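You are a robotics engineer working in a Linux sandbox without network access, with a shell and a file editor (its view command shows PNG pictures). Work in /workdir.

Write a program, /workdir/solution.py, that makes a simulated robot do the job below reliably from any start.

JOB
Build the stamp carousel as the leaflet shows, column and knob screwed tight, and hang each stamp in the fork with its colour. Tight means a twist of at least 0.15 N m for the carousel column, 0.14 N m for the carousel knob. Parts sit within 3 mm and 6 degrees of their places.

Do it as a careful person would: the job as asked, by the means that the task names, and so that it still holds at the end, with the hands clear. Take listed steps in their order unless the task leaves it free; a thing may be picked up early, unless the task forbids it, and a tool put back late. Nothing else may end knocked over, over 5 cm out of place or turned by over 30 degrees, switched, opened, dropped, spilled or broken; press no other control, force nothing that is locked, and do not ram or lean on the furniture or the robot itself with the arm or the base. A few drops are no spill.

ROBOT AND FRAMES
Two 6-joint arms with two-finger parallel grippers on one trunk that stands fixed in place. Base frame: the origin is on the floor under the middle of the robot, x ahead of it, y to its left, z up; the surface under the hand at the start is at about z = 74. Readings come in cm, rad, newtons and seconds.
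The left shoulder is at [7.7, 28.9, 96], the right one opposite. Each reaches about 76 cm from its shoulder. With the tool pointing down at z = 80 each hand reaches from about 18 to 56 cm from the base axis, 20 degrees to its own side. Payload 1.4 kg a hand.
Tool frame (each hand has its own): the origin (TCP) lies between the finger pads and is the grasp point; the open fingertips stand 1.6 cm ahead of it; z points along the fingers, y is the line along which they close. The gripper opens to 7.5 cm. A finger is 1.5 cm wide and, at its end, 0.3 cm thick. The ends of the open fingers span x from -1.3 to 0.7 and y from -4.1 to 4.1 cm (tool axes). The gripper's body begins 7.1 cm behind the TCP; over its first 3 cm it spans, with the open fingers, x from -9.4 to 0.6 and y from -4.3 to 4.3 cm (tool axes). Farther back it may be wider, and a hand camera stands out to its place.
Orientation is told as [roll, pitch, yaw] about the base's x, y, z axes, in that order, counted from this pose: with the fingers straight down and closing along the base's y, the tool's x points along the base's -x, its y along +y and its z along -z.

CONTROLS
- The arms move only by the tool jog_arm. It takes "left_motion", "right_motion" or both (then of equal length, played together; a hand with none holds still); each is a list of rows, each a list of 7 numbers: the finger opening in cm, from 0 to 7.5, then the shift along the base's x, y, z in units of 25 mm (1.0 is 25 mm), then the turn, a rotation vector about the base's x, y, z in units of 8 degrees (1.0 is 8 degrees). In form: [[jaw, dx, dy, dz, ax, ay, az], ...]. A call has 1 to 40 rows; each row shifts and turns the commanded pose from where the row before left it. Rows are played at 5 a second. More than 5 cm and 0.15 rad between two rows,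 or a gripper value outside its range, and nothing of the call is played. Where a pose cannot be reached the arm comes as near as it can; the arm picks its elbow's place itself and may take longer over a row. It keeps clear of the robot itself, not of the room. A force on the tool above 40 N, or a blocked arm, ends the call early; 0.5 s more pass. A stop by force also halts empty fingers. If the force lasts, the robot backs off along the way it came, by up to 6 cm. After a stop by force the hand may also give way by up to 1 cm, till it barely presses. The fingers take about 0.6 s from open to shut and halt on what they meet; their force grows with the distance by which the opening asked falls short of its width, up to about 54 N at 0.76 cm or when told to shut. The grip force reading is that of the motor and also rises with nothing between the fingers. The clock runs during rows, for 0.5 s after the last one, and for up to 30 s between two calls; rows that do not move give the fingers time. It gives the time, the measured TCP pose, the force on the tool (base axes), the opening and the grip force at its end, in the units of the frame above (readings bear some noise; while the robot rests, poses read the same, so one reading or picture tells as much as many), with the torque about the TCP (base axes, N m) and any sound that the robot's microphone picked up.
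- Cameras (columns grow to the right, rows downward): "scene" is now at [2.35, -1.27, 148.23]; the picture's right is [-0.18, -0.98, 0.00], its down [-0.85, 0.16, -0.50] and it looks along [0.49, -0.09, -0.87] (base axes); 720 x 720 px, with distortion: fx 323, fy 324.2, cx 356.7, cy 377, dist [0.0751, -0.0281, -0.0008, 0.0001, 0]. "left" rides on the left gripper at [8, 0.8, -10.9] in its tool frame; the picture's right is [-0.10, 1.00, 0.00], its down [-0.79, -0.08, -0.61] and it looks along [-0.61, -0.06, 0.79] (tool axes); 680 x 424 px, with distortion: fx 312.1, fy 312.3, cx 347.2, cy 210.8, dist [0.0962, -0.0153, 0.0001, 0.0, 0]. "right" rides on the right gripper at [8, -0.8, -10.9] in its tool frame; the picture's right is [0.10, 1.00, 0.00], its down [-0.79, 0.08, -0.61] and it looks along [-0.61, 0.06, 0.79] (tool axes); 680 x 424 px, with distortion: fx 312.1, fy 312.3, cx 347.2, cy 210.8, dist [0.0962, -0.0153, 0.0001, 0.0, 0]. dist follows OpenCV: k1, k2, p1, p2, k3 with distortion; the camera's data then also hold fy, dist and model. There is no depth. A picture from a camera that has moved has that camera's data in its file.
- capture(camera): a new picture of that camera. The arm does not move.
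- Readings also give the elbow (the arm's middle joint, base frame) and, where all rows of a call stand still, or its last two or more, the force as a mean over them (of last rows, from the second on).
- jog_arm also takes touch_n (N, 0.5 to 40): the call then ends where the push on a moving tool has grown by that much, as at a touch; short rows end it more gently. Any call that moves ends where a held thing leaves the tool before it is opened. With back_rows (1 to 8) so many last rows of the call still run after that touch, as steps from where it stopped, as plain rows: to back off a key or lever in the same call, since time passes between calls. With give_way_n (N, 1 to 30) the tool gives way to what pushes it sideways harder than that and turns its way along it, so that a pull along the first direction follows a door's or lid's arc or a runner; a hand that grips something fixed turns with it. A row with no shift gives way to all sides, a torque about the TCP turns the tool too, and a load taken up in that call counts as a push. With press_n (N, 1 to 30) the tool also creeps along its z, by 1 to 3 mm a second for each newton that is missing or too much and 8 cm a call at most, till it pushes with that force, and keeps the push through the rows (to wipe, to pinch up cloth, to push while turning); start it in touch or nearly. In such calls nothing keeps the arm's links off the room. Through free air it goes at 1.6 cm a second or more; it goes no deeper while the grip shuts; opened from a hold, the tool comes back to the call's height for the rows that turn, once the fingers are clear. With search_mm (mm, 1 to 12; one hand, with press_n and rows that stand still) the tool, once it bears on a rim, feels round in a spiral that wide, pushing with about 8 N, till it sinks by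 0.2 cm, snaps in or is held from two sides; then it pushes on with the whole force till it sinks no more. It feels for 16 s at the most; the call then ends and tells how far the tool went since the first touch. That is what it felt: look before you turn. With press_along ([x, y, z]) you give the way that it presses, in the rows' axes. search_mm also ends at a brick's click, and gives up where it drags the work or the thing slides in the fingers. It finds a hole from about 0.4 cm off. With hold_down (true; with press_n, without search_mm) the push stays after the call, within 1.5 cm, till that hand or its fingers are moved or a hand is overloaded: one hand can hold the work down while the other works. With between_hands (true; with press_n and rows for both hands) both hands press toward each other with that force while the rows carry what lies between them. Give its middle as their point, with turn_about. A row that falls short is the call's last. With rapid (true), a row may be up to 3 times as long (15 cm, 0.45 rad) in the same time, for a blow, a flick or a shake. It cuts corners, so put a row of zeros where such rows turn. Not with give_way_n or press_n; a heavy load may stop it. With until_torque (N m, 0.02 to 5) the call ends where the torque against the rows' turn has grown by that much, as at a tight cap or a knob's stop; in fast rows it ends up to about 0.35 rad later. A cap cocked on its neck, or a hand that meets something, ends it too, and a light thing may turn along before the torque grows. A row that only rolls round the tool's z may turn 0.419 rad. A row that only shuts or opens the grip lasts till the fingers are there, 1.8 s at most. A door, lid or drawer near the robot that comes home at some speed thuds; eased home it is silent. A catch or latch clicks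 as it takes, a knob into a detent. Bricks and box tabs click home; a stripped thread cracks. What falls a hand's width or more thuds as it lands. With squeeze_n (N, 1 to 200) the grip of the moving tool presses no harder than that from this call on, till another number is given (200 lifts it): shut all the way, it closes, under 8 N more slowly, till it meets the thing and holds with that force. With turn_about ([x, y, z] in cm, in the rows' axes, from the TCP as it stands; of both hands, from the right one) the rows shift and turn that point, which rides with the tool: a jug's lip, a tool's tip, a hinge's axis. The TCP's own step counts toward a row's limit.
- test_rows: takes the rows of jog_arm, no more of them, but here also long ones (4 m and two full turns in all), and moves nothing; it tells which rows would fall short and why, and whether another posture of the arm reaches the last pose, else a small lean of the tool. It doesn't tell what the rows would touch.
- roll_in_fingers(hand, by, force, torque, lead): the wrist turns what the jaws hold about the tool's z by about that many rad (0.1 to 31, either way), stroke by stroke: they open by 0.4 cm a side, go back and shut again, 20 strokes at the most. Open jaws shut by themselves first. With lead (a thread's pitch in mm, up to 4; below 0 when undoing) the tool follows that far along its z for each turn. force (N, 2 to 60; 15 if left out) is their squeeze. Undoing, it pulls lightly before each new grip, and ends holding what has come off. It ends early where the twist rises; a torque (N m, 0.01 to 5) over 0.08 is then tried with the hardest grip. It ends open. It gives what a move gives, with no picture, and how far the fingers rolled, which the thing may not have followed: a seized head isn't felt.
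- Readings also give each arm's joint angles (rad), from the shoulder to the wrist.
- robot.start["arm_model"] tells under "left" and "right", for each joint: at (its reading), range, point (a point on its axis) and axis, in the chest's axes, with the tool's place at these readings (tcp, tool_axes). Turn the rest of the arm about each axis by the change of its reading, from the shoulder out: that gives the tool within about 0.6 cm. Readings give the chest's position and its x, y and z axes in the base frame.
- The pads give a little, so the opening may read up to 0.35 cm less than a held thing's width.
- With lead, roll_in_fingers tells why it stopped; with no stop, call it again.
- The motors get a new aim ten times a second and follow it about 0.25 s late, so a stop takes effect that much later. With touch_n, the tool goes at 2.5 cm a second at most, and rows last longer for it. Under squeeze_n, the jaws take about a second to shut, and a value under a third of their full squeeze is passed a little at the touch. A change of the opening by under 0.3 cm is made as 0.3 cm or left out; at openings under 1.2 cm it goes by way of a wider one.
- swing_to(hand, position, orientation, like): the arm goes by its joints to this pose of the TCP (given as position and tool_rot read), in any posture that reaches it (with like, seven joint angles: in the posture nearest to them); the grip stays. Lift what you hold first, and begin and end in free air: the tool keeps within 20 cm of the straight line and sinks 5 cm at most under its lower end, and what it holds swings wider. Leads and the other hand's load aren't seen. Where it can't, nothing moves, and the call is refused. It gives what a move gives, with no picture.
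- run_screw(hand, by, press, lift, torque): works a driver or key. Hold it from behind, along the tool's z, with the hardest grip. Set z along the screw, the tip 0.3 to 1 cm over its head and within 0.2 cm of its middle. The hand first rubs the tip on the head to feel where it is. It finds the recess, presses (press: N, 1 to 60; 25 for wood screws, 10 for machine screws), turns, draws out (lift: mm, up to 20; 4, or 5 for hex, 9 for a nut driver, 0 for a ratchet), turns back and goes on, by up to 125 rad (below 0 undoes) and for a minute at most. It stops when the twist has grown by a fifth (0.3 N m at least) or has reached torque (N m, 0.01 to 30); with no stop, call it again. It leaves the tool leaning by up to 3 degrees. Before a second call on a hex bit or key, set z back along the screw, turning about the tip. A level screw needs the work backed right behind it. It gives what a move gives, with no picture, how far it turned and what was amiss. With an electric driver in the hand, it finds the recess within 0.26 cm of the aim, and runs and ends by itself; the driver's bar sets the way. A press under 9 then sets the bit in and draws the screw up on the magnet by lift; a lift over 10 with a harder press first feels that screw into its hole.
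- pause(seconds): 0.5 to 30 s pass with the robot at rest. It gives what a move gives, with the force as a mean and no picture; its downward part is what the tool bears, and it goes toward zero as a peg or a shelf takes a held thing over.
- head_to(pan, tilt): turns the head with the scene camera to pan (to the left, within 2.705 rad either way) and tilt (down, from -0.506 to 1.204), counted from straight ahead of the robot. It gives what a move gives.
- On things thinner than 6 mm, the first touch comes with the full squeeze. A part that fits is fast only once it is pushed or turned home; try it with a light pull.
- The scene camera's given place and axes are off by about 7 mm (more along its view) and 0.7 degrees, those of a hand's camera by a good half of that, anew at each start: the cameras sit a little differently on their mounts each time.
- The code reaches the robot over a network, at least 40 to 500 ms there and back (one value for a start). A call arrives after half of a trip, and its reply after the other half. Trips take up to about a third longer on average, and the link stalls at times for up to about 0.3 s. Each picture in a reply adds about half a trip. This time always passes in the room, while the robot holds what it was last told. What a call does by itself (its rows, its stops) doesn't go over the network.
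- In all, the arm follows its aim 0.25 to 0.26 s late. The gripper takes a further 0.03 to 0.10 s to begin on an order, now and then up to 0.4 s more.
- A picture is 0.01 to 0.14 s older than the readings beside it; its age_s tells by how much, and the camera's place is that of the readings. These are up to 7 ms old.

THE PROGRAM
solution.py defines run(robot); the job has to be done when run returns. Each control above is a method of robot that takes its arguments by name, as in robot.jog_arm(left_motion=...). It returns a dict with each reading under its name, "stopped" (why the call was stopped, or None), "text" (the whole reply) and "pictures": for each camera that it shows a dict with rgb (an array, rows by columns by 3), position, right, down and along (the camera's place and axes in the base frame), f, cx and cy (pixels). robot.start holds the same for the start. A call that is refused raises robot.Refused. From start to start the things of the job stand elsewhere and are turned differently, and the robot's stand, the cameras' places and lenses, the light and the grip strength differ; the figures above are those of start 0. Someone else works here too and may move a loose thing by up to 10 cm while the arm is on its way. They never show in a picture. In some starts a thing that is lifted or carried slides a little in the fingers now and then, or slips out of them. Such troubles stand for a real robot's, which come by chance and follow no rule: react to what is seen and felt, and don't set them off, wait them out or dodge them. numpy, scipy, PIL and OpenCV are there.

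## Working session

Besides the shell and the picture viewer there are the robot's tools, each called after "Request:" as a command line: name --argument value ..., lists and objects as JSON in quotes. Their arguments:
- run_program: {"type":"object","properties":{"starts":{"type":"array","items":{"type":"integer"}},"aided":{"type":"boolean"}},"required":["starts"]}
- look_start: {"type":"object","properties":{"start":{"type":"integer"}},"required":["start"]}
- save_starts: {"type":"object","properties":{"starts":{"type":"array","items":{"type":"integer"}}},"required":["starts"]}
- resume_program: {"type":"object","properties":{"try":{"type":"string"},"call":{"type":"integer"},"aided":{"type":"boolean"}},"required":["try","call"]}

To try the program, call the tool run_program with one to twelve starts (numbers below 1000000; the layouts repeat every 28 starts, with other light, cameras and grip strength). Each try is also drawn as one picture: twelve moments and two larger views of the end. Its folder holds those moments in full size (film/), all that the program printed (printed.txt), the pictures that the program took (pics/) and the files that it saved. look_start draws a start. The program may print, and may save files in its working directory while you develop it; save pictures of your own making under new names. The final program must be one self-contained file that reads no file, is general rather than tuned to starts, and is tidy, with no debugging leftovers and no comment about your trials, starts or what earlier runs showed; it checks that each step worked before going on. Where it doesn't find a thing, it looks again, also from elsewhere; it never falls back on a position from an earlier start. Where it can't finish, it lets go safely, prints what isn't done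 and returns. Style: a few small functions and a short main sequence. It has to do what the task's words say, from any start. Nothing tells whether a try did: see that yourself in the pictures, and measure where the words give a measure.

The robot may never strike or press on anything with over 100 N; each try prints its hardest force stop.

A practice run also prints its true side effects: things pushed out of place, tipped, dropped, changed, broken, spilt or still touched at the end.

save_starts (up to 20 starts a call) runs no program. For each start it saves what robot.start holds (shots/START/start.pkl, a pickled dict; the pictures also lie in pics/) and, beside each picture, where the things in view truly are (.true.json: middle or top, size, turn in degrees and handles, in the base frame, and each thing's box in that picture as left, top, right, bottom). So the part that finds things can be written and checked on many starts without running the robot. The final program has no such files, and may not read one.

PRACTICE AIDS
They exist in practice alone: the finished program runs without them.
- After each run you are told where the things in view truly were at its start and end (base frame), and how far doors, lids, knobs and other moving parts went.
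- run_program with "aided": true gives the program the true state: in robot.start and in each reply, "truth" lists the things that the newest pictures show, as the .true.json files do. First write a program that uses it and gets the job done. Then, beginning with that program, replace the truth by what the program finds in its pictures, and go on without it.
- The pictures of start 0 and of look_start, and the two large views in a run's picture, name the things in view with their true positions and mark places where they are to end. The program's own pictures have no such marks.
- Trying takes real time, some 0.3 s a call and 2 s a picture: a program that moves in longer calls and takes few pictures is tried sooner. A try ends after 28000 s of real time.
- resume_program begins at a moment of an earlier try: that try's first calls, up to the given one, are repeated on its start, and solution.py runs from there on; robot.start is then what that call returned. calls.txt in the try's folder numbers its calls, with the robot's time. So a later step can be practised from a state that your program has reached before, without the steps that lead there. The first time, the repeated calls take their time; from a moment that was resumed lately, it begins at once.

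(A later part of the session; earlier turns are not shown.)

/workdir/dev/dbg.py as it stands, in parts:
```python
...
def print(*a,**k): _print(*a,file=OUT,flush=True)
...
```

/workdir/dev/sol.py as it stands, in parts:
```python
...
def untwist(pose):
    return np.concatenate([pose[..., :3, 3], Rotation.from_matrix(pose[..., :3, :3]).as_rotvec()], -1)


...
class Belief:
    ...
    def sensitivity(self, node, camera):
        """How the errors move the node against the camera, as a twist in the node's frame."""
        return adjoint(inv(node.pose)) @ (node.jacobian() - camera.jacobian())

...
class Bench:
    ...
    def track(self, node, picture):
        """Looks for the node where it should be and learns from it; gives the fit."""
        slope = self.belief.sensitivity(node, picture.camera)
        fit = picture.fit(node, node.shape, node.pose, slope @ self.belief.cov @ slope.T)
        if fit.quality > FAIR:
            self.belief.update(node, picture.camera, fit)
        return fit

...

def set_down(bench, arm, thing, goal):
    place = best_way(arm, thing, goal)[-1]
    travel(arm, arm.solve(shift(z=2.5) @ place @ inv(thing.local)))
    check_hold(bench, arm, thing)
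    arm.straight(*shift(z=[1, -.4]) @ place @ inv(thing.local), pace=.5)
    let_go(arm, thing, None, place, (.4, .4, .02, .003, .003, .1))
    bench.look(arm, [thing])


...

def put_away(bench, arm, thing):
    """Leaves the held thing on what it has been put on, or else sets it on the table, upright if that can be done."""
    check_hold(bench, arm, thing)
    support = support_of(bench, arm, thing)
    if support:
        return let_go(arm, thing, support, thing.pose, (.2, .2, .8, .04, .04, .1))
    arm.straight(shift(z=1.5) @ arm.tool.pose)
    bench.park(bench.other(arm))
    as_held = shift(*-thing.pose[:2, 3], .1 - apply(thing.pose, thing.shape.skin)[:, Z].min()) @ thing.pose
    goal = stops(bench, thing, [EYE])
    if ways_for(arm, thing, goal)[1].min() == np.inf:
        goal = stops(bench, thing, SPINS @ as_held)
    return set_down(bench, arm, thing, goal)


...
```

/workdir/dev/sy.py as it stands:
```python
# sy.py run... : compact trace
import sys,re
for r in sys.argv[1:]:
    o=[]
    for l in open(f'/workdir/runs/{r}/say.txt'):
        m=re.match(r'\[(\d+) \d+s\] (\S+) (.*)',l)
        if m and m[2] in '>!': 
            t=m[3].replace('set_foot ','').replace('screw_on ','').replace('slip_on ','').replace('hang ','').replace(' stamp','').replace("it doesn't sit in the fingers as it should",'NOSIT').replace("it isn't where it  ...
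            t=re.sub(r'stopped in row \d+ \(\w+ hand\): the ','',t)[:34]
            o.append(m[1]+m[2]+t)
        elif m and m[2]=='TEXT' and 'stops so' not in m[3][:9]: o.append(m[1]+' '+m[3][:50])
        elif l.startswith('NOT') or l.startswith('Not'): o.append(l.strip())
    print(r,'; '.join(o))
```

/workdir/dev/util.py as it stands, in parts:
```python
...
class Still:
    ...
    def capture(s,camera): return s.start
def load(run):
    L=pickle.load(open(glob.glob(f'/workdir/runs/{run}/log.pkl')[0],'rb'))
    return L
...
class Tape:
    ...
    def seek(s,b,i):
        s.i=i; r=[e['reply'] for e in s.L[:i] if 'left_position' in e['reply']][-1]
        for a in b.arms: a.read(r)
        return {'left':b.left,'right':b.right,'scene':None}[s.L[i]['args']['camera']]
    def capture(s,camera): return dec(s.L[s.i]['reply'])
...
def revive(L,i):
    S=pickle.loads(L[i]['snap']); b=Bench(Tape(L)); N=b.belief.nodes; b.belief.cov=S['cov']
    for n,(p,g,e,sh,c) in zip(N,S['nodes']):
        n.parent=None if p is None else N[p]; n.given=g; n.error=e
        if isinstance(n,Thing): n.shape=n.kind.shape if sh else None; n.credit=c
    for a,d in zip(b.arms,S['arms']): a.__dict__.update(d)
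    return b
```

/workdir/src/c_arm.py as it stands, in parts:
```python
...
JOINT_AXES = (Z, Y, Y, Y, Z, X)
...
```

Request:
run_program --starts '[0,1,4,10,11,12,13,14,16,19,26,27]' --aided true

```text
start 0: the program ran to its end; ended at 738 s after 334 calls; force stops 0; side effects: none; picture: runs/021_start0/film.png
truly, at the start (base frame, cm): carousel foot middle [51.0, -9.0, 76.3], turned -90.0 degrees; brass collar middle [58.2, -30.6, 75.2], turned 89.0 degrees; brass collar middle [43.0, -31.2, 75.2], turned -101.0 degrees; red handled stamp middle [29.8, 23.0, 77.2], turned 101.0 degrees; orange handled stamp middle [46.5, -35.5, 77.8], turned -90.0 degrees; yellow handled stamp middle [53.9, 27.2, 77.8], turned -16.0 degrees; green handled stamp middle [46.5, 20.5, 77.8], turned -90.0 degrees; teal handled stamp middle [48.6, 25.1, 77.8], turned -5.0 degrees; blue handled stamp middle [59.8, -43.7, 77.8], turned 57.0 degrees; purple handled stamp middle [42.2, -42.0, 77.8], turned 134.0 degrees; pink handled stamp middle [65.0, -39.9, 77.2], turned 7.0 degrees; carousel wheel middle [51.0, 8.0, 76.5], turned -90.0 degrees; carousel column middle [47.0, -20.5, 81.4], turned -90.0 degrees; carousel knob middle [55.3, -21.8, 75.6], turned 11.0 degrees; stamp board middle [51.0, -9.0, 75.2], turned -90.0 degrees
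truly, at the end (base frame, cm): carousel foot middle [31.1, -6.0, 75.7], turned -72.0 degrees; brass collar middle [58.2, -30.6, 75.2], turned 89.0 degrees; brass collar middle [43.0, -31.2, 75.2], turned -100.0 degrees; red handled stamp middle [29.8, 23.0, 77.2], turned 101.0 degrees; orange handled stamp middle [46.5, -35.5, 77.8], turned -90.0 degrees; yellow handled stamp middle [53.9, 27.2, 77.8], turned -16.0 degrees; green handled stamp middle [46.5, 20.5, 77.8], turned -90.0 degrees; teal handled stamp middle [48.6, 25.1, 77.8], turned -5.0 degrees; blue handled stamp middle [59.8, -43.7, 77.8], turned 57.0 degrees; purple handled stamp middle [42.2, -42.0, 77.8], turned 135.0 degrees; pink handled stamp middle [65.0, -39.9, 77.2], turned 7.0 degrees; carousel wheel middle [51.0, 8.0, 76.5], turned -90.0 degrees; carousel column middle [32.5, -23.6, 80.8], turned -86.0 degrees; carousel knob middle [55.3, -21.8, 75.6], turned 11.0 degrees; stamp board middle [51.0, -9.0, 75.2], turned -90.0 degrees
72 column it doesn't go on
128 column it doesn't go on
173 column it doesn't go on
227 column it doesn't go on
278 column it doesn't go on
320 column it doesn't go on

start 1: the program ran to its end; ended at 658 s after 342 calls; force stops 0; side effects: none; picture: runs/021_start1/film.png
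truly, at the start (base frame, cm): carousel foot middle [51.0, 6.0, 76.3], turned -90.0 degrees; brass collar middle [51.9, -38.2, 74.6], turned -42.0 degrees; brass collar middle [46.1, -13.6, 75.2], turned -163.0 degrees; red handled stamp middle [32.8, 29.0, 77.2], turned -80.0 degrees; orange handled stamp middle [42.8, -20.2, 77.8], turned -169.0 degrees; yellow handled stamp middle [32.7, 17.7, 77.2], turned 12.0 degrees; green handled stamp middle [34.0, 35.5, 77.2], turned 9.0 degrees; teal handled stamp middle [54.4, 46.1, 77.4], turned 118.0 degrees; blue handled stamp middle [65.6, -26.6, 75.3], turned 40.0 degrees; purple handled stamp middle [46.5, -27.0, 77.8], turned -90.0 degrees; pink handled stamp middle [57.2, -18.2, 77.8], turned 12.0 degrees; carousel wheel middle [51.0, 23.0, 76.5], turned -90.0 degrees; carousel column middle [47.0, -5.5, 81.4], turned -90.0 degrees; carousel knob middle [61.1, -11.8, 75.4], turned -23.0 degrees; stamp board middle [51.0, 6.0, 75.2], turned -90.0 degrees
truly, at the end (base frame, cm): carousel foot middle [33.2, -5.3, 75.7], turned -115.0 degrees; brass collar middle [51.9, -38.2, 74.6], turned -42.0 degrees; brass collar middle [46.1, -13.6, 75.2], turned -163.0 degrees; red handled stamp middle [32.8, 29.0, 77.2], turned -80.0 degrees; orange handled stamp middle [42.8, -20.2, 77.8], turned -169.0 degrees; yellow handled stamp middle [32.7, 17.7, 77.2], turned 12.0 degrees; green handled stamp middle [34.0, 35.5, 77.2], turned 9.0 degrees; teal handled stamp middle [54.4, 46.1, 77.4], turned 118.0 degrees; blue handled stamp middle [65.6, -26.6, 75.3], turned 40.0 degrees; purple handled stamp middle [46.5, -27.0, 77.8], turned -90.0 degrees; pink handled stamp middle [57.2, -18.2, 77.8], turned 12.0 degrees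; carousel wheel middle [51.0, 23.0, 76.5], turned -90.0 degrees; carousel column middle [33.2, -29.9, 80.8], turned 165.0 degrees; carousel knob middle [61.1, -11.8, 75.4], turned -23.0 degrees; stamp board middle [51.0, 6.0, 75.2], turned -90.0 degrees
82 column it doesn't go on
132 column it doesn't go on
186 column it doesn't go on
230 column it doesn't go on
278 column it doesn't go on
330 column it doesn't go on

start 4: the program ran to its end; ended at 841 s after 424 calls; force stops 1, the hardest at 40 N; side effects: none; picture: runs/021_start4/film.png
truly, at the start (base frame, cm): carousel foot middle [51.0, 1.0, 76.3], turned -90.0 degrees; brass collar middle [50.1, -35.6, 75.2], turned 152.0 degrees; brass collar middle [44.2, -20.0, 75.2], turned 123.0 degrees; red handled stamp middle [46.5, 36.0, 77.8], turned -90.0 degrees; orange handled stamp middle [46.5, -25.5, 77.8], turned -90.0 degrees; yellow handled stamp middle [51.0, 30.6, 77.8], turned -172.0 degrees; green handled stamp middle [36.0, 32.4, 75.3], turned -28.0 degrees; teal handled stamp middle [53.7, 37.2, 77.8], turned 100.0 degrees; blue handled stamp middle [51.6, -22.7, 77.8], turned -136.0 degrees; purple handled stamp middle [42.9, -33.8, 77.8], turned -89.0 degrees; pink handled stamp middle [59.3, -36.2, 77.8], turned 60.0 degrees; carousel wheel middle [51.0, 18.0, 76.5], turned -90.0 degrees; carousel column middle [47.0, -10.5, 81.4], turned -90.0 degrees; carousel knob middle [60.8, -8.5, 75.5], turned 175.0 degrees; stamp board middle [51.0, 1.0, 75.2], turned -90.0 degrees
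truly, at the end (base frame, cm): carousel foot middle [32.7, -4.8, 75.7], turned -109.0 degrees; brass collar middle [32.7, -4.7, 88.2], turned -162.0 degrees; red handled stamp middle [46.5, 36.0, 77.8], turned -90.0 degrees; orange handled stamp middle [46.5, -25.4, 77.8], turned -98.0 degrees; yellow handled stamp middle [51.0, 30.6, 77.8], turned -172.0 degrees; green handled stamp middle [36.0, 32.4, 75.3], turned -28.0 degrees; teal handled stamp middle [53.7, 37.2, 77.8], turned 100.0 degrees; blue handled stamp middle [48.5, -29.1, 75.9], turned 119.0 degrees; purple handled stamp middle [43.1, -33.9, 77.8], turned -85.0 degrees; pink handled stamp middle [59.3, -36.2, 77.8], turned 60.0 degrees; carousel wheel middle [32.7, -4.7, 86.5], turned -121.0 degrees; carousel column middle [32.7, -4.8, 83.0], turned 109.0 degrees; carousel knob middle [35.8, -25.4, 75.0], turned -100.0 degrees
291 knob stopped in row 7 (right hand): the force on the tool passed 
solution.py:529: RuntimeWarning: Mean of empty slice.
  beyond = np.vstack([pixels + 4 * unit(pixels - pixels.mean(0)), 1.9 * pixels - 0.9 * pixels.mean(0)])[::3]
  ret = um.true_divide(
solution.py:521: RuntimeWarning: Mean of empty slice.
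  return maps[layers, at[..., 1], at[..., 0]].mean(-1)
355 knob it doesn't go on
412 knob it doesn't go on

start 10: the program ran to its end; ended at 2014 s after 879 calls; force stops 0; side effects: none; picture: runs/021_start10/film.png
truly, at the start (base frame, cm): carousel foot middle [56.0, -4.0, 76.3], turned -90.0 degrees; brass collar middle [60.2, -46.3, 74.6], turned -49.0 degrees; brass collar middle [48.2, -26.2, 75.2], turned -69.0 degrees; red handled stamp middle [41.5, 25.1, 75.3], turned -65.0 degrees; orange handled stamp middle [51.4, -20.8, 77.8], turned 97.0 degrees; yellow handled stamp middle [58.9, 25.3, 77.8], turned -86.0 degrees; green handled stamp middle [51.5, 25.5, 77.8], turned -90.0 degrees; teal handled stamp middle [58.0, 31.0, 77.8], turned -90.0 degrees; blue handled stamp middle [71.1, -17.7, 75.3], turned -168.0 degrees; purple handled stamp middle [51.5, -37.0, 77.8], turned -90.0 degrees; pink handled stamp middle [55.4, -31.8, 77.8], turned -157.0 degrees; carousel wheel middle [56.0, 13.0, 76.5], turned -90.0 degrees; carousel column middle [52.0, -15.5, 81.4], turned -90.0 degrees; carousel knob middle [68.2, -30.6, 75.0], turned -100.0 degrees
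truly, at the end (base frame, cm): carousel foot middle [33.3, -6.2, 75.7], turned -72.0 degrees; brass collar middle [33.4, -6.2, 88.2], turned -41.0 degrees; red handled stamp middle [29.1, -11.1, 84.3], turned -60.0 degrees; orange handled stamp middle [33.8, -12.8, 84.3], turned 92.0 degrees; yellow handled stamp middle [38.3, -10.6, 84.3], turned -130.0 degrees; green handled stamp middle [39.8, -5.8, 84.3], turned -176.0 degrees; teal handled stamp middle [37.6, -1.4, 84.3], turned -131.0 degrees; blue handled stamp middle [32.9, 0.2, 84.3], turned 5.0 degrees; purple handled stamp middle [28.3, -1.9, 84.3], turned -38.0 degrees; pink handled stamp middle [26.8, -6.6, 84.3], turned -177.0 degrees; carousel wheel middle [33.4, -6.2, 86.5], turned -131.0 degrees; carousel column middle [33.3, -6.2, 83.0], turned -152.0 degrees; carousel knob middle [33.3, -6.2, 90.0], turned 100.0 degrees
65 column it doesn't go on
83 column stopped in row 5 (right hand): the held thing left the tool;
95 column stopped in row 6 (right hand): the held thing left the tool;
386 knob it doesn't go on
433 knob it doesn't go on
718 blue no hand can get at it
719 blue no hand can get at it

start 11: the program ran to its end; ended at 760 s after 336 calls; force stops 0; side effects: none; picture: runs/021_start11/film.png
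truly, at the start (base frame, cm): carousel foot middle [51.0, -4.0, 76.3], turned -90.0 degrees; brass collar middle [57.0, -21.3, 75.2], turned -33.0 degrees; brass collar middle [43.4, -23.6, 75.2], turned 25.0 degrees; red handled stamp middle [28.6, 26.1, 77.2], turned -33.0 degrees; orange handled stamp middle [46.5, -30.5, 77.8], turned -90.0 degrees; yellow handled stamp middle [53.0, 25.5, 77.8], turned -90.0 degrees; green handled stamp middle [29.8, 20.5, 77.2], turned 39.0 degrees; teal handled stamp middle [53.0, 31.0, 77.8], turned -90.0 degrees; blue handled stamp middle [58.6, -13.4, 77.8], turned 160.0 degrees; purple handled stamp middle [46.5, -37.0, 77.8], turned -90.0 degrees; pink handled stamp middle [50.2, -47.0, 77.2], turned -64.0 degrees; carousel wheel middle [51.0, 13.0, 76.5], turned -90.0 degrees; carousel column middle [47.0, -15.5, 81.4], turned -90.0 degrees; carousel knob middle [59.9, -27.1, 75.6], turned 141.0 degrees; stamp board middle [51.0, -4.0, 75.2], turned -90.0 degrees
truly, at the end (base frame, cm): carousel foot middle [31.5, -6.6, 75.7], turned -71.0 degrees; brass collar middle [57.0, -21.3, 75.2], turned -33.0 degrees; brass collar middle [43.4, -23.6, 75.2], turned 25.0 degrees; red handled stamp middle [28.6, 26.1, 77.2], turned -33.0 degrees; orange handled stamp middle [46.5, -30.5, 77.8], turned -90.0 degrees; yellow handled stamp middle [53.0, 25.5, 77.8], turned -90.0 degrees; green handled stamp middle [29.8, 20.5, 77.2], turned 39.0 degrees; teal handled stamp middle [53.0, 31.0, 77.8], turned -90.0 degrees; blue handled stamp middle [58.6, -13.4, 77.8], turned 160.0 degrees; purple handled stamp middle [46.5, -37.0, 77.8], turned -90.0 degrees; pink handled stamp middle [50.2, -47.0, 77.2], turned -64.0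 degrees; carousel wheel middle [51.0, 13.0, 76.5], turned -90.0 degrees; carousel column middle [33.8, -31.3, 80.8], turned -133.0 degrees; carousel knob middle [59.9, -27.1, 75.6], turned 141.0 degrees
69 column it doesn't go on
119 column it doesn't go on
177 column it doesn't go on
222 column it doesn't go on
268 column it doesn't go on
322 column it doesn't go on

start 12: the program ran to its end; ended at 1450 s after 752 calls; force stops 0; side effects: none; picture: runs/021_start12/film.png
truly, at the start (base frame, cm): carousel foot middle [51.0, -4.0, 76.3], turned -90.0 degrees; brass collar middle [62.3, -32.9, 74.6], turned -124.0 degrees; brass collar middle [46.2, -24.9, 75.2], turned 75.0 degrees; red handled stamp middle [30.0, 12.4, 77.2], turned 156.0 degrees; orange handled stamp middle [46.5, -30.5, 77.8], turned -90.0 degrees; yellow handled stamp middle [53.7, 29.6, 77.8], turned -165.0 degrees; green handled stamp middle [40.0, 32.1, 77.5], turned 151.0 degrees; teal handled stamp middle [48.6, 32.8, 77.8], turned 125.0 degrees; blue handled stamp middle [47.7, -43.4, 77.6], turned -40.0 degrees; purple handled stamp middle [43.2, -35.0, 77.8], turned -28.0 degrees; pink handled stamp middle [63.4, -39.9, 77.2], turned -40.0 degrees; carousel wheel middle [51.0, 13.0, 76.5], turned -90.0 degrees; carousel column middle [47.0, -15.5, 81.4], turned -90.0 degrees; carousel knob middle [57.3, -24.0, 75.6], turned 87.0 degrees; stamp board middle [51.0, -4.0, 75.2], turned -90.0 degrees
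truly, at the end (base frame, cm): carousel foot middle [30.9, -6.2, 75.7], turned -74.0 degrees; brass collar middle [30.9, -6.3, 88.2], turned 104.0 degrees; red handled stamp middle [30.0, 12.4, 77.2], turned 156.0 degrees; orange handled stamp middle [46.5, -30.5, 77.8], turned -90.0 degrees; yellow handled stamp middle [53.7, 29.6, 77.8], turned -165.0 degrees; green handled stamp middle [40.0, 32.1, 77.5], turned 151.0 degrees; teal handled stamp middle [48.6, 32.8, 77.8], turned 125.0 degrees; blue handled stamp middle [47.7, -43.4, 77.6], turned -40.0 degrees; purple handled stamp middle [43.2, -35.0, 77.8], turned -28.0 degrees; pink handled stamp middle [63.4, -39.9, 77.2], turned -40.0 degrees; carousel wheel middle [30.9, -6.2, 86.5], turned -132.0 degrees; carousel column middle [30.9, -6.2, 83.0], turned -3.0 degrees; carousel knob middle [34.6, -26.4, 75.0], turned -153.0 degrees
73 column it doesn't go on
128 column it doesn't go on
181 column it doesn't go on
446 knob it doesn't go on
496 knob it doesn't go on
553 knob it doesn't go on
620 knob it doesn't go on
693 knob it doesn't go on
740 knob it doesn't go on

start 13: the program ran to its end; ended at 766 s after 337 calls; force stops 0; side effects: none; picture: runs/021_start13/film.png
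truly, at the start (base frame, cm): carousel foot middle [51.0, -4.0, 76.3], turned -90.0 degrees; brass collar middle [56.1, -27.8, 75.2], turned -160.0 degrees; brass collar middle [47.0, -22.5, 75.2], turned -90.0 degrees; red handled stamp middle [30.1, 16.8, 77.2], turned -156.0 degrees; orange handled stamp middle [43.0, -30.4, 77.8], turned 159.0 degrees; yellow handled stamp middle [53.0, 25.5, 77.8], turned -90.0 degrees; green handled stamp middle [43.6, 25.3, 77.8], turned 163.0 degrees; teal handled stamp middle [53.4, 33.3, 77.8], turned 99.0 degrees; blue handled stamp middle [58.1, -34.4, 77.8], turned 42.0 degrees; purple handled stamp middle [42.7, -36.8, 77.8], turned -17.0 degrees; pink handled stamp middle [64.2, -39.6, 77.2], turned -125.0 degrees; carousel wheel middle [51.0, 13.0, 76.5], turned -90.0 degrees; carousel column middle [47.0, -15.5, 81.4], turned -90.0 degrees; carousel knob middle [60.7, -20.2, 75.5], turned 102.0 degrees
truly, at the end (base frame, cm): carousel foot middle [33.3, -5.8, 75.7], turned -81.0 degrees; brass collar middle [56.1, -27.8, 75.2], turned -160.0 degrees; brass collar middle [47.0, -22.5, 75.2], turned -90.0 degrees; red handled stamp middle [30.1, 16.8, 77.2], turned -156.0 degrees; orange handled stamp middle [43.0, -30.4, 77.8], turned 159.0 degrees; yellow handled stamp middle [53.0, 25.5, 77.8], turned -90.0 degrees; green handled stamp middle [43.6, 25.3, 77.8], turned 163.0 degrees; teal handled stamp middle [53.4, 33.3, 77.8], turned 99.0 degrees; blue handled stamp middle [58.1, -34.4, 77.8], turned 42.0 degrees; purple handled stamp middle [42.7, -36.8, 77.8], turned -17.0 degrees; pink handled stamp middle [64.2, -39.6, 77.2], turned -125.0 degrees; carousel wheel middle [51.0, 13.0, 76.5], turned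 -90.0 degrees; carousel column middle [31.5, -23.8, 80.8], turned -95.0 degrees; carousel knob middle [60.7, -20.2, 75.5], turned 102.0 degrees
74 column it doesn't go on
124 column it doesn't go on
168 column it doesn't go on
230 column it doesn't go on
280 column it doesn't go on
323 column it doesn't go on

start 14: the program ran to its end; ended at 800 s after 352 calls; force stops 0; side effects: none; picture: runs/021_start14/film.png
truly, at the start (base frame, cm): carousel foot middle [51.0, -4.0, 76.3], turned -90.0 degrees; brass collar middle [54.2, -32.9, 75.2], turned -33.0 degrees; brass collar middle [44.9, -26.9, 75.2], turned -142.0 degrees; red handled stamp middle [37.7, 13.3, 77.2], turned -91.0 degrees; orange handled stamp middle [45.9, -33.0, 77.8], turned 153.0 degrees; yellow handled stamp middle [53.0, 25.5, 77.8], turned -90.0 degrees; green handled stamp middle [36.4, 20.4, 77.2], turned 40.0 degrees; teal handled stamp middle [53.0, 31.0, 77.8], turned -90.0 degrees; blue handled stamp middle [66.7, -29.1, 75.3], turned -103.0 degrees; purple handled stamp middle [46.1, -47.4, 75.3], turned -77.0 degrees; pink handled stamp middle [58.8, -20.1, 77.8], turned -160.0 degrees; carousel wheel middle [51.0, 13.0, 76.5], turned -90.0 degrees; carousel column middle [47.0, -15.5, 81.4], turned -90.0 degrees; carousel knob middle [61.0, -44.3, 75.0], turned -146.0 degrees; stamp board middle [51.0, -4.0, 75.2], turned -90.0 degrees
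truly, at the end (base frame, cm): carousel foot middle [32.0, -6.5, 75.7], turned -83.0 degrees; brass collar middle [54.2, -32.9, 75.2], turned -33.0 degrees; brass collar middle [44.9, -26.9, 75.2], turned -142.0 degrees; red handled stamp middle [37.7, 13.3, 77.2], turned -91.0 degrees; orange handled stamp middle [45.9, -33.0, 77.8], turned 153.0 degrees; yellow handled stamp middle [53.0, 25.5, 77.8], turned -90.0 degrees; green handled stamp middle [36.4, 20.4, 77.2], turned 40.0 degrees; teal handled stamp middle [53.0, 31.0, 77.8], turned -90.0 degrees; blue handled stamp middle [66.7, -29.1, 75.3], turned -103.0 degrees; purple handled stamp middle [46.1, -47.4, 75.3], turned -77.0 degrees; pink handled stamp middle [58.8, -20.1, 77.8], turned -160.0 degrees; carousel wheel middle [51.0, 13.0, 76.5], turned -90.0 degrees; carousel column middle [32.0, -26.6, 80.8], turned -76.0 degrees; carousel knob middle [61.0, -44.3, 75.0], turned -146.0 degrees
70 column it doesn't go on
122 column it doesn't go on
172 column it doesn't go on
216 column it doesn't go on
279 column it doesn't go on
340 column it doesn't go on

start 16: the program ran to its end; ended at 1840 s after 859 calls; force stops 0; side effects: none; picture: runs/021_start16/film.png
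truly, at the start (base frame, cm): carousel foot middle [56.0, -4.0, 76.3], turned -90.0 degrees; brass collar middle [67.3, -35.0, 74.6], turned -62.0 degrees; brass collar middle [50.0, -26.2, 75.2], turned -130.0 degrees; red handled stamp middle [41.5, 12.6, 77.2], turned 97.0 degrees; orange handled stamp middle [51.5, -30.5, 77.8], turned -90.0 degrees; yellow handled stamp middle [58.0, 25.5, 77.8], turned -90.0 degrees; green handled stamp middle [40.2, 32.9, 75.3], turned 4.0 degrees; teal handled stamp middle [53.3, 31.7, 77.8], turned -124.0 degrees; blue handled stamp middle [57.7, -18.9, 77.8], turned 163.0 degrees; purple handled stamp middle [51.6, -39.7, 77.8], turned 179.0 degrees; pink handled stamp middle [68.5, -29.1, 77.2], turned 160.0 degrees; carousel wheel middle [56.0, 13.0, 76.5], turned -90.0 degrees; carousel column middle [52.0, -15.5, 81.4], turned -90.0 degrees; carousel knob middle [64.0, -18.1, 75.6], turned -59.0 degrees
truly, at the end (base frame, cm): carousel foot middle [31.3, -6.3, 75.7], turned -71.0 degrees; brass collar middle [31.3, -6.3, 88.2], turned -29.0 degrees; red handled stamp middle [41.5, 12.6, 77.2], turned 97.0 degrees; orange handled stamp middle [51.5, -30.5, 77.8], turned -90.0 degrees; yellow handled stamp middle [58.0, 25.5, 77.8], turned -90.0 degrees; green handled stamp middle [40.2, 32.9, 75.3], turned 4.0 degrees; teal handled stamp middle [53.3, 31.7, 77.8], turned -124.0 degrees; blue handled stamp middle [57.7, -18.9, 77.8], turned 160.0 degrees; purple handled stamp middle [51.6, -39.7, 77.8], turned 179.0 degrees; pink handled stamp middle [68.5, -29.1, 77.2], turned 160.0 degrees; carousel wheel middle [31.3, -6.3, 86.5], turned -123.0 degrees; carousel column middle [31.3, -6.3, 83.0], turned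 -26.0 degrees; carousel knob middle [51.4, -23.1, 75.6], turned -15.0 degrees
72 column it doesn't go on
126 column it doesn't go on
172 column it doesn't go on
231 column it doesn't go on
290 column it doesn't go on
586 knob it doesn't go on
637 knob it doesn't go on
691 knob it doesn't go on
739 knob it doesn't go on
788 knob the arm can't get there
847 knob it doesn't go on

start 19: the program ran to its end; ended at 694 s after 363 calls; force stops 0; side effects: none; picture: runs/021_start19/film.png
truly, at the start (base frame, cm): carousel foot middle [56.0, 6.0, 76.3], turned -90.0 degrees; brass collar middle [57.2, -35.9, 74.6], turned 104.0 degrees; brass collar middle [52.0, -12.5, 75.2], turned -90.0 degrees; red handled stamp middle [39.0, 24.1, 77.2], turned 157.0 degrees; orange handled stamp middle [47.1, -16.2, 77.8], turned -134.0 degrees; yellow handled stamp middle [58.7, 37.4, 77.8], turned 21.0 degrees; green handled stamp middle [41.0, 43.5, 75.3], turned 168.0 degrees; teal handled stamp middle [60.6, 50.8, 75.3], turned 81.0 degrees; blue handled stamp middle [54.4, -20.1, 77.8], turned 92.0 degrees; purple handled stamp middle [47.7, -28.1, 77.8], turned 145.0 degrees; pink handled stamp middle [52.5, -35.7, 77.2], turned -92.0 degrees; carousel wheel middle [56.0, 23.0, 76.5], turned -90.0 degrees; carousel column middle [52.0, -5.5, 81.4], turned -90.0 degrees; carousel knob middle [68.6, -23.6, 75.0], turned -165.0 degrees; stamp board middle [56.0, 6.0, 75.2], turned -90.0 degrees
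truly, at the end (base frame, cm): carousel foot middle [32.4, -6.2, 75.7], turned -119.0 degrees; brass collar middle [57.2, -35.9, 74.6], turned 104.0 degrees; brass collar middle [52.0, -12.5, 75.2], turned -90.0 degrees; red handled stamp middle [39.0, 24.1, 77.2], turned 157.0 degrees; orange handled stamp middle [47.1, -16.2, 77.8], turned -134.0 degrees; yellow handled stamp middle [58.7, 37.4, 77.8], turned 21.0 degrees; green handled stamp middle [41.0, 43.5, 75.3], turned 168.0 degrees; teal handled stamp middle [60.6, 50.8, 75.3], turned 81.0 degrees; blue handled stamp middle [54.4, -20.1, 77.8], turned 92.0 degrees; purple handled stamp middle [47.7, -28.1, 77.8], turned 145.0 degrees; pink handled stamp middle [52.5, -35.7, 77.2], turned -92.0 degrees; carousel wheel middle [56.0, 23.0, 76.5], turned -90.0 degrees; carousel column middle [33.9, -27.2, 80.8], turned -105.0 degrees; carousel knob middle [68.6, -23.6, 75.0], turned -165.0 degrees
87 column it doesn't go on
138 column it doesn't go on
188 column it doesn't go on
234 column it doesn't go on
293 column it doesn't go on
349 column it doesn't go on

start 26: the program ran to its end; ended at 731 s after 368 calls; force stops 0; side effects: none; picture: runs/021_start26/film.png
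truly, at the start (base frame, cm): carousel foot middle [51.0, -4.0, 76.3], turned -90.0 degrees; brass collar middle [52.0, -45.4, 74.6], turned 14.0 degrees; brass collar middle [47.0, -22.5, 75.2], turned -90.0 degrees; red handled stamp middle [26.2, 20.9, 77.2], turned -10.0 degrees; orange handled stamp middle [43.7, -27.7, 77.8], turned 166.0 degrees; yellow handled stamp middle [48.2, 24.8, 77.8], turned -141.0 degrees; green handled stamp middle [38.7, 14.0, 77.2], turned -96.0 degrees; teal handled stamp middle [53.9, 32.6, 77.8], turned -7.0 degrees; blue handled stamp middle [59.5, -15.6, 77.8], turned -60.0 degrees; purple handled stamp middle [42.2, -36.2, 77.8], turned -83.0 degrees; pink handled stamp middle [66.2, -29.9, 75.3], turned 79.0 degrees; carousel wheel middle [51.0, 13.0, 76.5], turned -90.0 degrees; carousel column middle [47.0, -15.5, 81.4], turned -90.0 degrees; carousel knob middle [61.1, -23.1, 75.4], turned -94.0 degrees; stamp board middle [51.0, -4.0, 75.2], turned -90.0 degrees
truly, at the end (base frame, cm): carousel foot middle [30.4, -6.5, 75.7], turned -99.0 degrees; brass collar middle [52.0, -45.4, 74.6], turned 14.0 degrees; brass collar middle [47.0, -22.5, 75.2], turned -90.0 degrees; red handled stamp middle [26.2, 20.9, 77.2], turned -10.0 degrees; orange handled stamp middle [43.7, -27.7, 77.8], turned 166.0 degrees; yellow handled stamp middle [48.2, 24.8, 77.8], turned -141.0 degrees; green handled stamp middle [38.7, 14.0, 77.2], turned -96.0 degrees; teal handled stamp middle [53.9, 32.6, 77.8], turned -7.0 degrees; blue handled stamp middle [59.5, -15.6, 77.8], turned -60.0 degrees; purple handled stamp middle [42.2, -36.2, 77.8], turned -83.0 degrees; pink handled stamp middle [66.2, -29.9, 75.3], turned 79.0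 degrees; carousel wheel middle [51.0, 13.0, 76.5], turned -90.0 degrees; carousel column middle [30.4, -25.7, 80.8], turned -34.0 degrees; carousel knob middle [61.1, -23.1, 75.4], turned -94.0 degrees
74 column it doesn't go on
128 column it doesn't go on
183 column it doesn't go on
247 column it doesn't go on
308 column it doesn't go on
356 column it doesn't go on

start 27: the program ran to its end; ended at 1257 s after 602 calls; force stops 0; side effects: none; picture: runs/021_start27/film.png
truly, at the start (base frame, cm): carousel foot middle [51.0, -9.0, 76.3], turned -90.0 degrees; brass collar middle [55.8, -24.0, 75.2], turned 15.0 degrees; brass collar middle [44.2, -32.4, 75.2], turned 53.0 degrees; red handled stamp middle [46.5, 26.0, 77.8], turned -90.0 degrees; orange handled stamp middle [46.5, -39.4, 77.8], turned 24.0 degrees; yellow handled stamp middle [52.4, 24.6, 77.8], turned -72.0 degrees; green handled stamp middle [35.7, 13.4, 77.2], turned 170.0 degrees; teal handled stamp middle [54.0, 31.2, 77.4], turned -21.0 degrees; blue handled stamp middle [61.6, -27.9, 77.2], turned -95.0 degrees; purple handled stamp middle [42.6, -27.1, 77.8], turned -60.0 degrees; pink handled stamp middle [53.9, -52.2, 75.3], turned -145.0 degrees; carousel wheel middle [51.0, 8.0, 76.5], turned -90.0 degrees; carousel column middle [47.0, -20.5, 81.4], turned -90.0 degrees; carousel knob middle [58.0, -19.2, 75.6], turned -37.0 degrees; stamp board middle [51.0, -9.0, 75.2], turned -90.0 degrees
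truly, at the end (base frame, cm): carousel foot middle [32.1, -6.5, 75.7], turned -84.0 degrees; brass collar middle [32.1, -6.5, 88.2], turned 32.0 degrees; red handled stamp middle [46.5, 26.0, 77.8], turned -90.0 degrees; orange handled stamp middle [46.5, -39.4, 77.8], turned 24.0 degrees; yellow handled stamp middle [52.4, 24.6, 77.8], turned -72.0 degrees; green handled stamp middle [35.7, 13.4, 77.2], turned 170.0 degrees; teal handled stamp middle [54.0, 31.2, 77.4], turned -21.0 degrees; blue handled stamp middle [61.6, -27.9, 77.2], turned -95.0 degrees; purple handled stamp middle [42.9, -27.1, 77.8], turned -46.0 degrees; pink handled stamp middle [53.9, -52.2, 75.3], turned -145.0 degrees; carousel wheel middle [32.1, -6.5, 86.5], turned -115.0 degrees; carousel column middle [32.1, -6.5, 83.0], turned 18.0 degrees; carousel knob middle [34.7, -27.0, 75.0], turned 122.0 degrees; stamp board middle [51.0, -9.0, 75.2], turned -90.0 degrees
66 column it doesn't go on
326 knob it doesn't go on
379 knob it doesn't go on
433 knob it doesn't go on
491 knob it doesn't go on
540 knob it doesn't go on
590 knob it doesn't go on
```

```bash
cd /workdir/dev; python3 lg.py 021_start0 52 76 m | cut -c1-110; echo; python3 lg.py 021_start27 306 330 m | cut -c1-110
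```

```text
52 106s r 1 32.5,-6.4,86.1 g2.4 F-2,-1,-3 T0.01  qerr [ 0.  -1.3 -0.7 -0.4 -0.5  0. ]  
53 107s r 1 32.5,-6.5,86.1 g2.4 F-1,-2,-3 T0.00  qerr [ 0.  -1.  -0.5  1.4 -0.5  0.1]  
54 108s r 1 32.8,-6.2,86.1 g2.4 F-2,0,-3 T-0.03  qerr [-0.  -0.8 -0.4  1.2 -0.4  0. ]  
57 110s r 1 32.6,-6.4,86.1 g2.4 F0,1,-4 T-0.01  qerr [ 0.1 -0.1 -0.9 -0.7 -0.1  0.1]  
60 115s r 11 32.6,-6.4,84.8 g2.4 F-2,-1,0 T0.01  qerr [ 0.1 -0.3 -0.8  1.3 -0.1  0.4]  
61 117s r 7 32.8,-6.2,86.6 g2.4 F1,0,-3 T-0.01  qerr [-0.  -0.2 -0.7  0.4  0.1 -0. ]  
62 118s r 1 32.7,-6.1,86.7 g2.4 F0,0,-4 T0.02  qerr [ 0. -0. -0.  0.  0. -0.]  
63 126s r 36 32.8,-6.2,85.5 g2.4 F-1,0,1 T0.01  qerr [ 0.1 -0.8 -1.3  1.7 -0.2  0.2]  
64 128s r 8 32.7,-6.2,85.5 g2.4 F-2,0,4 T0.02  qerr [ 0.1 -0.9 -1.5  2.  -0.2  0.1]  
65 137s r 40 32.6,-6.5,85.3 g2.4 F-2,-2,-4 T-0.04   
66 139s r 4 32.7,-6.4,85.3 g2.4 F-1,0,-4 T-0.01  qerr [-0.1  0.2 -0.7  0.9 -0.1 -0.1]  
67 141s r 8 32.6,-6.4,84.8 g2.4 F-1,-1,-1 T-0.03  qerr [-0.1  0.2 -1.5  2.   0.2  0.7]  
68 143s r 7 32.6,-6.1,86.6 g2.4 F0,0,-3 T0.00  qerr [-0.  -0.2 -0.7  0.5  0.6  0.1]  
69 144s r 1 32.6,-6.0,86.6 g2.4 F-2,-1,-4 T-0.03  qerr [ 0.1  0.  -0.   0.  -0.   0. ]  
70 153s r 40 32.9,-5.9,85.5 g2.4 F2,2,-1 T-0.04   
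71 158s r 20 33.1,-6.0,85.5 g2.4 F-2,-1,-1 T-0.07  qerr [ 0.2 -0.8 -1.2  0.6 -0.9  0.2]  
72 160s r 9 33.1,-6.0,85.5 g2.4 F0,0,3 T-0.01  qerr [ 0.2 -0.9 -1.3  0.8 -0.9  0.1]  
74 163s r 5 33.4,-5.8,87.6 g2.4 F0,-1,-4 T-0.01  qerr [-0.2 -0.7 -0.6  0.4  0.1 -0.1]  
75 166s l 14 26.6,35.9,96.9 g7.5 F1,0,0 T0.00  qerr [ 0.   0.1 -0.   0.1 -0.2  0.1]  

306 619s r 1 32.5,-6.1,92.2 g2.9 F2,2,-1 T-0.03  qerr [-0.5  1.5 -0.5 -0.9 -0.5  0.6]  
307 620s r 1 32.5,-6.2,92.4 g2.9 F2,1,-2 T-0.03  qerr [-0.4  1.7 -0.4 -0.5 -0.5  0.4]  
310 624s r 9 32.5,-6.1,91.6 g2.9 F1,1,4 T-0.03  qerr [-0.3  0.2 -1.3  1.3  0.2  0.4]  
311 626s r 7 32.7,-6.2,93.3 g2.9 F-1,0,0 T-0.03  qerr [-0.3 -0.5 -0.  -0.2  0.2 -0.1]  
312 627s r 1 32.7,-6.2,93.3 g2.9 F0,0,0 T0.01  qerr [-0.1  0.  -0.   0.  -0.   0. ]  
313 635s r 36 32.6,-6.2,91.6 g2.9 F-1,-1,0 T0.01  qerr [-0.3 -0.3 -0.3  0.5 -0.1 -0.5]  
314 637s r 6 32.5,-6.2,91.6 g2.9 F0,0,3 T0.01  qerr [-0.2 -0.5 -0.3  0.5 -0.2 -0.1]  
315 639s r 7 32.7,-6.2,93.3 g2.9 F-1,-2,0 T0.00  qerr [-0.2 -0.7  0.1 -0.2  0.2 -0.2]  
316 640s r 1 32.7,-6.2,93.3 g2.9 F0,0,0 T0.01  qerr [-0.   0.  -0.1  0.  -0.   0.1]  
317 648s r 40 32.6,-6.3,91.6 g2.9 F2,5,1 T-0.04   
318 651s r 9 32.6,-6.2,91.6 g2.9 F-1,0,1 T-0.01  qerr [-0.3 -0.2 -0.6  0.6  0.   0. ]  
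319 653s r 6 32.5,-6.2,91.6 g2.9 F-2,0,2 T0.00  qerr [-0.1 -0.4 -0.5  0.6 -0.2  0. ]  
320 655s r 7 32.8,-6.2,93.3 g2.9 F0,-1,0 T0.02  qerr [-0.4 -0.4 -0.2 -0.2  0.3 -0.3]  
321 656s r 1 32.9,-6.2,93.3 g2.9 F0,2,0 T0.00  qerr [-0.1  0.  -0.1  0.1  0.  -0.1]  
322 665s r 40 32.6,-5.9,91.5 g2.9 F-4,-4,2 T0.06   
323 669s r 20 32.6,-6.2,91.6 g2.9 F-1,1,1 T-0.01  qerr [-0.2 -0.2 -0.6  0.6 -0.1 -0.2]  
324 671s r 6 32.5,-6.2,91.5 g2.9 F-1,0,3 T0.03  qerr [-0.2 -0.3 -0.5  0.6 -0.1 -0. ]  
325 674s r 7 32.6,-6.3,93.1 g2.9 F-1,-1,-1 T-0.02  qerr [-0.2 -0.5  0.3 -0.2  0.  -0.3]  
326 674s r 1 32.7,-6.3,93.2 g2.9 F0,2,0 T-0.03  qerr [-0.1 -0.1  0.  -0.   0.  -0. ]  
328 677s r 6 32.6,-6.4,94.9 g2.9 F0,0,-2 T0.00  qerr [-0.1 -0.5  0.1  0.   0.1 -0.1]  
329 680s l 14 27.4,34.9,96.7 g7.5 F-1,0,-1 T-0.04  qerr [ 0.1  0.2 -0.1  0.  -0.   0.4]  
```

```bash
cd /workdir/dev; python3 sy.py 021_start{4,10} | sed 's/set_down/sd/g; s/put_away/pa/g; s/right/R/g; s/left/L/g' | cut -c1-1500; tail -3 ../runs/021_start4/say.txt | cut -c1-200; tail -1 ../runs/021_start10/say.txt; python3 lg.py 021_start4 280 302 | cut -c1-170
```

```text
021_start4 13>foot; 21>sd L foot; 30>column; 178>c1; 208>wheel; 239>c2; 276>knob; 287>sd R knob; 290>refind knob [('knob', 0.82, 0.6)]; 291!sd R knob force on the t; 291!knob force on the tool passed its ; 291>pa R knob; 293>refind knob []; 294>sd R knob; 294!sd R knob it sits badly ; 294!pa R knob it sits badly ; 294>pa R knob; 296>sd R knob; 296!sd R knob it sits badly ; 296!pa R knob it sits badly ; 296>pa R knob; 298>refind knob []; 299>sd R knob; 299!sd R knob it sits badly ; 299!pa R knob it sits badly ; 299>pa R knob; 301>refind knob []; 302>sd R knob; 312>knob; 355!knob it doesn't go on; 355>pa R knob; 358>sd R knob; 367>knob; 412!knob it doesn't go on;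 412>pa R knob; 415>sd R knob; Not in place: knob, red stamp, orange stamp, yellow stamp, green stamp, teal stamp, blue stamp, purple stamp, pink stamp
021_start10 13>foot; 20>sd R foot; 29>column; 65!column it doesn't go on; 65>pa R column; 68>sd R column; 77>column; 83!column held thing L the tool; t; 89>column; 95!column held thing L the tool; t; 95>pa R column; 97>refind column [('column', 0.59, 0.; 98>sd R column; 101>refind column [('column', 0.77, 0.; 109>column; 236>c1; 265>wheel; 302>c2; 328>knob; 340>sd R knob; 386!knob it doesn't go on; 386>pa R knob; 389>sd R knob; 398>knob; 433!knob it doesn't go on; 433>pa R knob; 436>sd R knob; 445>knob; 586>red; 594>sd L red; 627>orange; 649>yellow; 672>green; 697>teal; 718>blue; 718!blue no hand can get at it; 719>blue; 719!blue no hand can get at it; 720>purple; 741>pink; 772>yellow; 788>blue; 796>sd R blue; 811>sd R blue; 851>red
[423 840s] TEXT stops so far: 1, the hardest at 40 N
Not in place: knob, red stamp, orange stamp, yellow stamp, green stamp, teal stamp, blue stamp, purple stamp, pink stamp
[424 840s] real 1319 cpu 77 pics 122
[879 2013s] real 3273 cpu 330 pics 250
280 LOOK r knob:.49/1.0
281 557s r 1 61.2,-8.9,76.2 g5.3 F2,0,1 T0.03   
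282 558s r 1 60.5,-9.2,75.5 g5.3 F0,-1,2 T0.02   
283 559s r 1 60.3,-9.2,75.0 g5.3 F-4,-1,1 T0.03   
284 560s r 1 60.7,-9.1,75.6 g5.3 F4,2,-2 T0.03   
285 562s r 2 60.6,-9.1,75.6 g2.9 F2,0,0 T0.03   
286 564s r 7 61.3,-8.9,79.9 g2.9 F1,1,-1 T-0.03   
287 LOOK r knob:.64/.6
288 569s r 16 51.9,-31.9,77.6 g2.9 F-2,0,0 T-0.06   
289 LOOK r purp:.28/.6 knob:.36/.5 oran:.20/1.0 blue:.04/.4 pink:.25/.9 leaf:.17/.3 boar:.51/.2 SEAR:orange=0 SEAR:purple=0 SEAR:pink=0
290 LOOK r knob:.82/.6
291 574s r 12 51.7,-32.1,75.2 g2.9 F-1,0,-1 T-0.07  stopped in row 7 (right hand): the force on the tool passed its limit at 40 N (the readings are from after the stop); 
292 LOOK r purp:.37/.8 oran:.74/.8 blue:.28/.2 pink:.88/.7 leaf:.71/.3 boar:.56/.3 SEAR:purple=0
293 LOOK r 
294 577s r 6 51.2,-31.8,76.1 g2.9 F-1,0,-1 T-0.01   
295 LOOK r purp:.63/1.0 knob:.72/.5 oran:.74/.9 blue:.30/.7 pink:.83/.8 leaf:.58/.3 boar:.83/.3 SEAR:blue=0
296 580s r 6 50.7,-31.4,77.3 g2.9 F-1,0,0 T-0.01   
297 LOOK r purp:.78/.8 oran:.65/1.0 blue:.26/.7 pink:.88/.9 leaf:.67/.4 boar:.85/.3 blue:.77/.6 SEAR:blue=1
298 LOOK r 
299 584s r 6 50.9,-31.0,78.9 g2.9 F1,-1,1 T0.06   
300 LOOK r purp:.80/.6 oran:.57/1.0 blue:.61/.8 pink:.90/1.0 leaf:.66/.6 boar:.93/.3
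301 LOOK r 
```

```bash
cd /workdir/dev; python3 lg.py 021_start4 276 290 knob,blue | cut -c1-200; python3 vw.py 021_start4 3 420 278 280 287 289 292 295
```

```text
276 LOOK s knob:.92/1.0 blue:.88/1.0 |kno [60.8,-8.5,75.5] t18 e[-.52,-.88,-.11] t19 |blu [51.6,-22.7,77.8] t0 e[-.63,-.8,.01] t0 y-136/5
277 552s r 16 58.8,-10.6,79.3 g5.3 F-1,-1,-1 T-0.01   
278 LOOK r knob:.61/1.0 SEAR:knob=0 |kno [60.8,-8.5,75.5] t18 e[-.51,-.88,-.11] t19 |blu [51.6,-22.7,77.8] t0 e[-.63,-.81,.01] t0 y-136/5
279 556s r 7 60.7,-9.2,75.4 g5.3 F4,2,-1 T0.03   
280 LOOK r knob:.49/1.0 |kno [60.8,-8.5,75.5] t18 e[-.52,-.88,-.11] t19 |blu [51.6,-22.7,77.8] t0 e[-.63,-.81,.01] t0 y-136/5
281 557s r 1 61.2,-8.9,76.2 g5.3 F2,0,1 T0.03   
282 558s r 1 60.5,-9.2,75.5 g5.3 F0,-1,2 T0.02   
283 559s r 1 60.3,-9.2,75.0 g5.3 F-4,-1,1 T0.03   
284 560s r 1 60.7,-9.1,75.6 g5.3 F4,2,-2 T0.03   
285 562s r 2 60.6,-9.1,75.6 g2.9 F2,0,0 T0.03   
286 564s r 7 61.3,-8.9,79.9 g2.9 F1,1,-1 T-0.03   
287 LOOK r knob:.64/.6 |kno [61.3,-8.5,79.8] t16 e[-.12,-.68,.23] t17 |blu [51.6,-22.7,77.8] t0 e[-.63,-.81,.01] t0 y-136/5
288 569s r 16 51.9,-31.9,77.6 g2.9 F-2,0,0 T-0.06   
289 LOOK r knob:.36/.5 blue:.04/.4 |kno [50.8,-31.6,77.0] t1 e[.84,-.89,1.25] t0 |blu [48.4,-29.1,75.9] t93 e[2.57,5.6,1.91] t0 y114/25
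```

View /workdir/view/a.png

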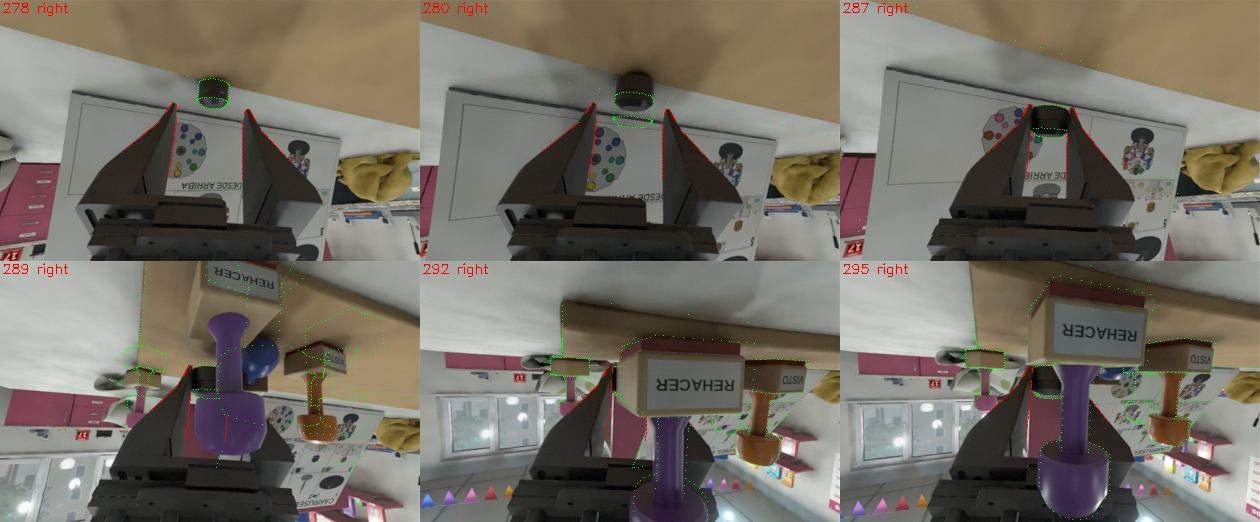

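```bash
cd /workdir/dev; cat > rp.py <<'E'
from util import *
L=load('021_start4'); b=revive(L,276); tp=b.robot; k=b.things['knob']
def errs(a): return np.degrees([untwist(l.error)[3+ax] for l,ax in zip(a.links,JOINT_AXES)]).round(2),untwist(a.base.error).round(3)
for i in (278,280):
    a=tp.seek(b,i); q0=a.q.copy(); pic=b.capture(a); print(i,np.degrees(q0),np.degrees(a.q),L[i]['reply']['pictures']['right'].get('age_s'))
    s=b.belief.sensitivity(k,pic.camera); print(' sd',np.sqrt(np.diag(s@b.belief.cov@s.T)).round(3),*errs(a))
    f=b.track(k,pic); print(' fit',f.quality,untwist(inv(k.pose)@f.pose).round(3),*errs(a))
    print(' logged cam vs now',untwist(inv(pic.camera.pose)@L[i]['est']['cam']).round(3))
for i in range(277,288):
    r=L[i]['reply']
    if 'right_position' in r: print(i,np.degrees(r['right_joint angles']).round(1),np.degrees(L[i]['steer'][1][-1]).round(1) if 'steer' in L[i] else '',r['right_wrist_torque'])
E
python3 rp.py
```

```text
278 [ 18.09  64.1  -39.89  41.96   8.41  -4.5 ] [ 18.09  63.91 -39.53  41.7    8.43  -4.49] 0.029
 sd [0.08 0.11 0.11 0.   0.   0.05] [-0.02  0.85 -0.37 -3.97  0.49  4.76] [-2.51 -0.64  0.3   0.   -0.01 -0.02]
 fit 0.6082707306272105 [ 0.06 -0.01  0.25  0.   -0.   -0.  ] [-0.02  0.95 -0.43 -4.01  0.47  4.78] [-2.55 -0.67  0.32  0.   -0.01 -0.02]
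 logged cam vs now [-0. -0.  0. -0. -0.  0.]
280 [ 18.78  79.06 -60.87  48.46   8.15  -3.88] [ 18.76  79.08 -61.86  48.56   8.19  -3.92] 0.043
 sd [0.07 0.08 0.08 0.   0.   0.05] [-0.02  0.95 -0.43 -4.01  0.47  4.78] [-2.55 -0.67  0.32  0.   -0.01 -0.02]
 fit 0.47297297297297297 [-0.01 -0.03 -0.1  -0.    0.   -0.  ] [-0.02  0.91 -0.4  -4.01  0.47  4.77] [-2.53 -0.66  0.32  0.   -0.01 -0.02]
 logged cam vs now [ 0.  0.  0.  0.  0. -0.]
277 [18.1 64.   0.  50.2 41.8 81.6 -4.5] [ 18.3  64.4 -40.9  42.4   8.5  -4.2] [0.01, -0.02, -0.01]
279 [18.8 79.2  0.  28.8 48.7 81.9 -3.9] [ 18.9  76.9 -57.3  46.    8.1  -3.5] [0.0, 0.04, 0.03]
281 [18.9 76.6  0.  32.8 45.1 81.9 -3.9] [ 19.4  75.1 -55.9  44.8   8.1  -3. ] [-0.04, -0.01, 0.03]
282 [18.9 75.7  0.  35.9 44.4 81.8 -3.7] [ 19.3  78.4 -55.4  46.6   8.1  -2.6] [-0.07, -0.05, 0.02]
283 [18.9 78.   0.  31.8 47.5 81.9 -3.7] [ 19.2  79.5 -57.6  47.9   8.1  -2.8] [-0.02, -0.05, 0.03]
284 [18.9 77.4  0.  32.  46.8 81.9 -3.6] [ 19.2  75.1 -55.9  44.8   8.1  -2.6] [0.01, 0.05, 0.03]
285 [18.9 76.6  0.  33.7 45.6 81.8 -3.4]  [-0.02, 0.0, 0.03]
286 [18.8 74.7  0.  28.3 51.3 81.8 -3.4] [ 18.9  75.2 -60.4  51.1   8.2  -3.3] [0.01, 0.0, -0.03]
```

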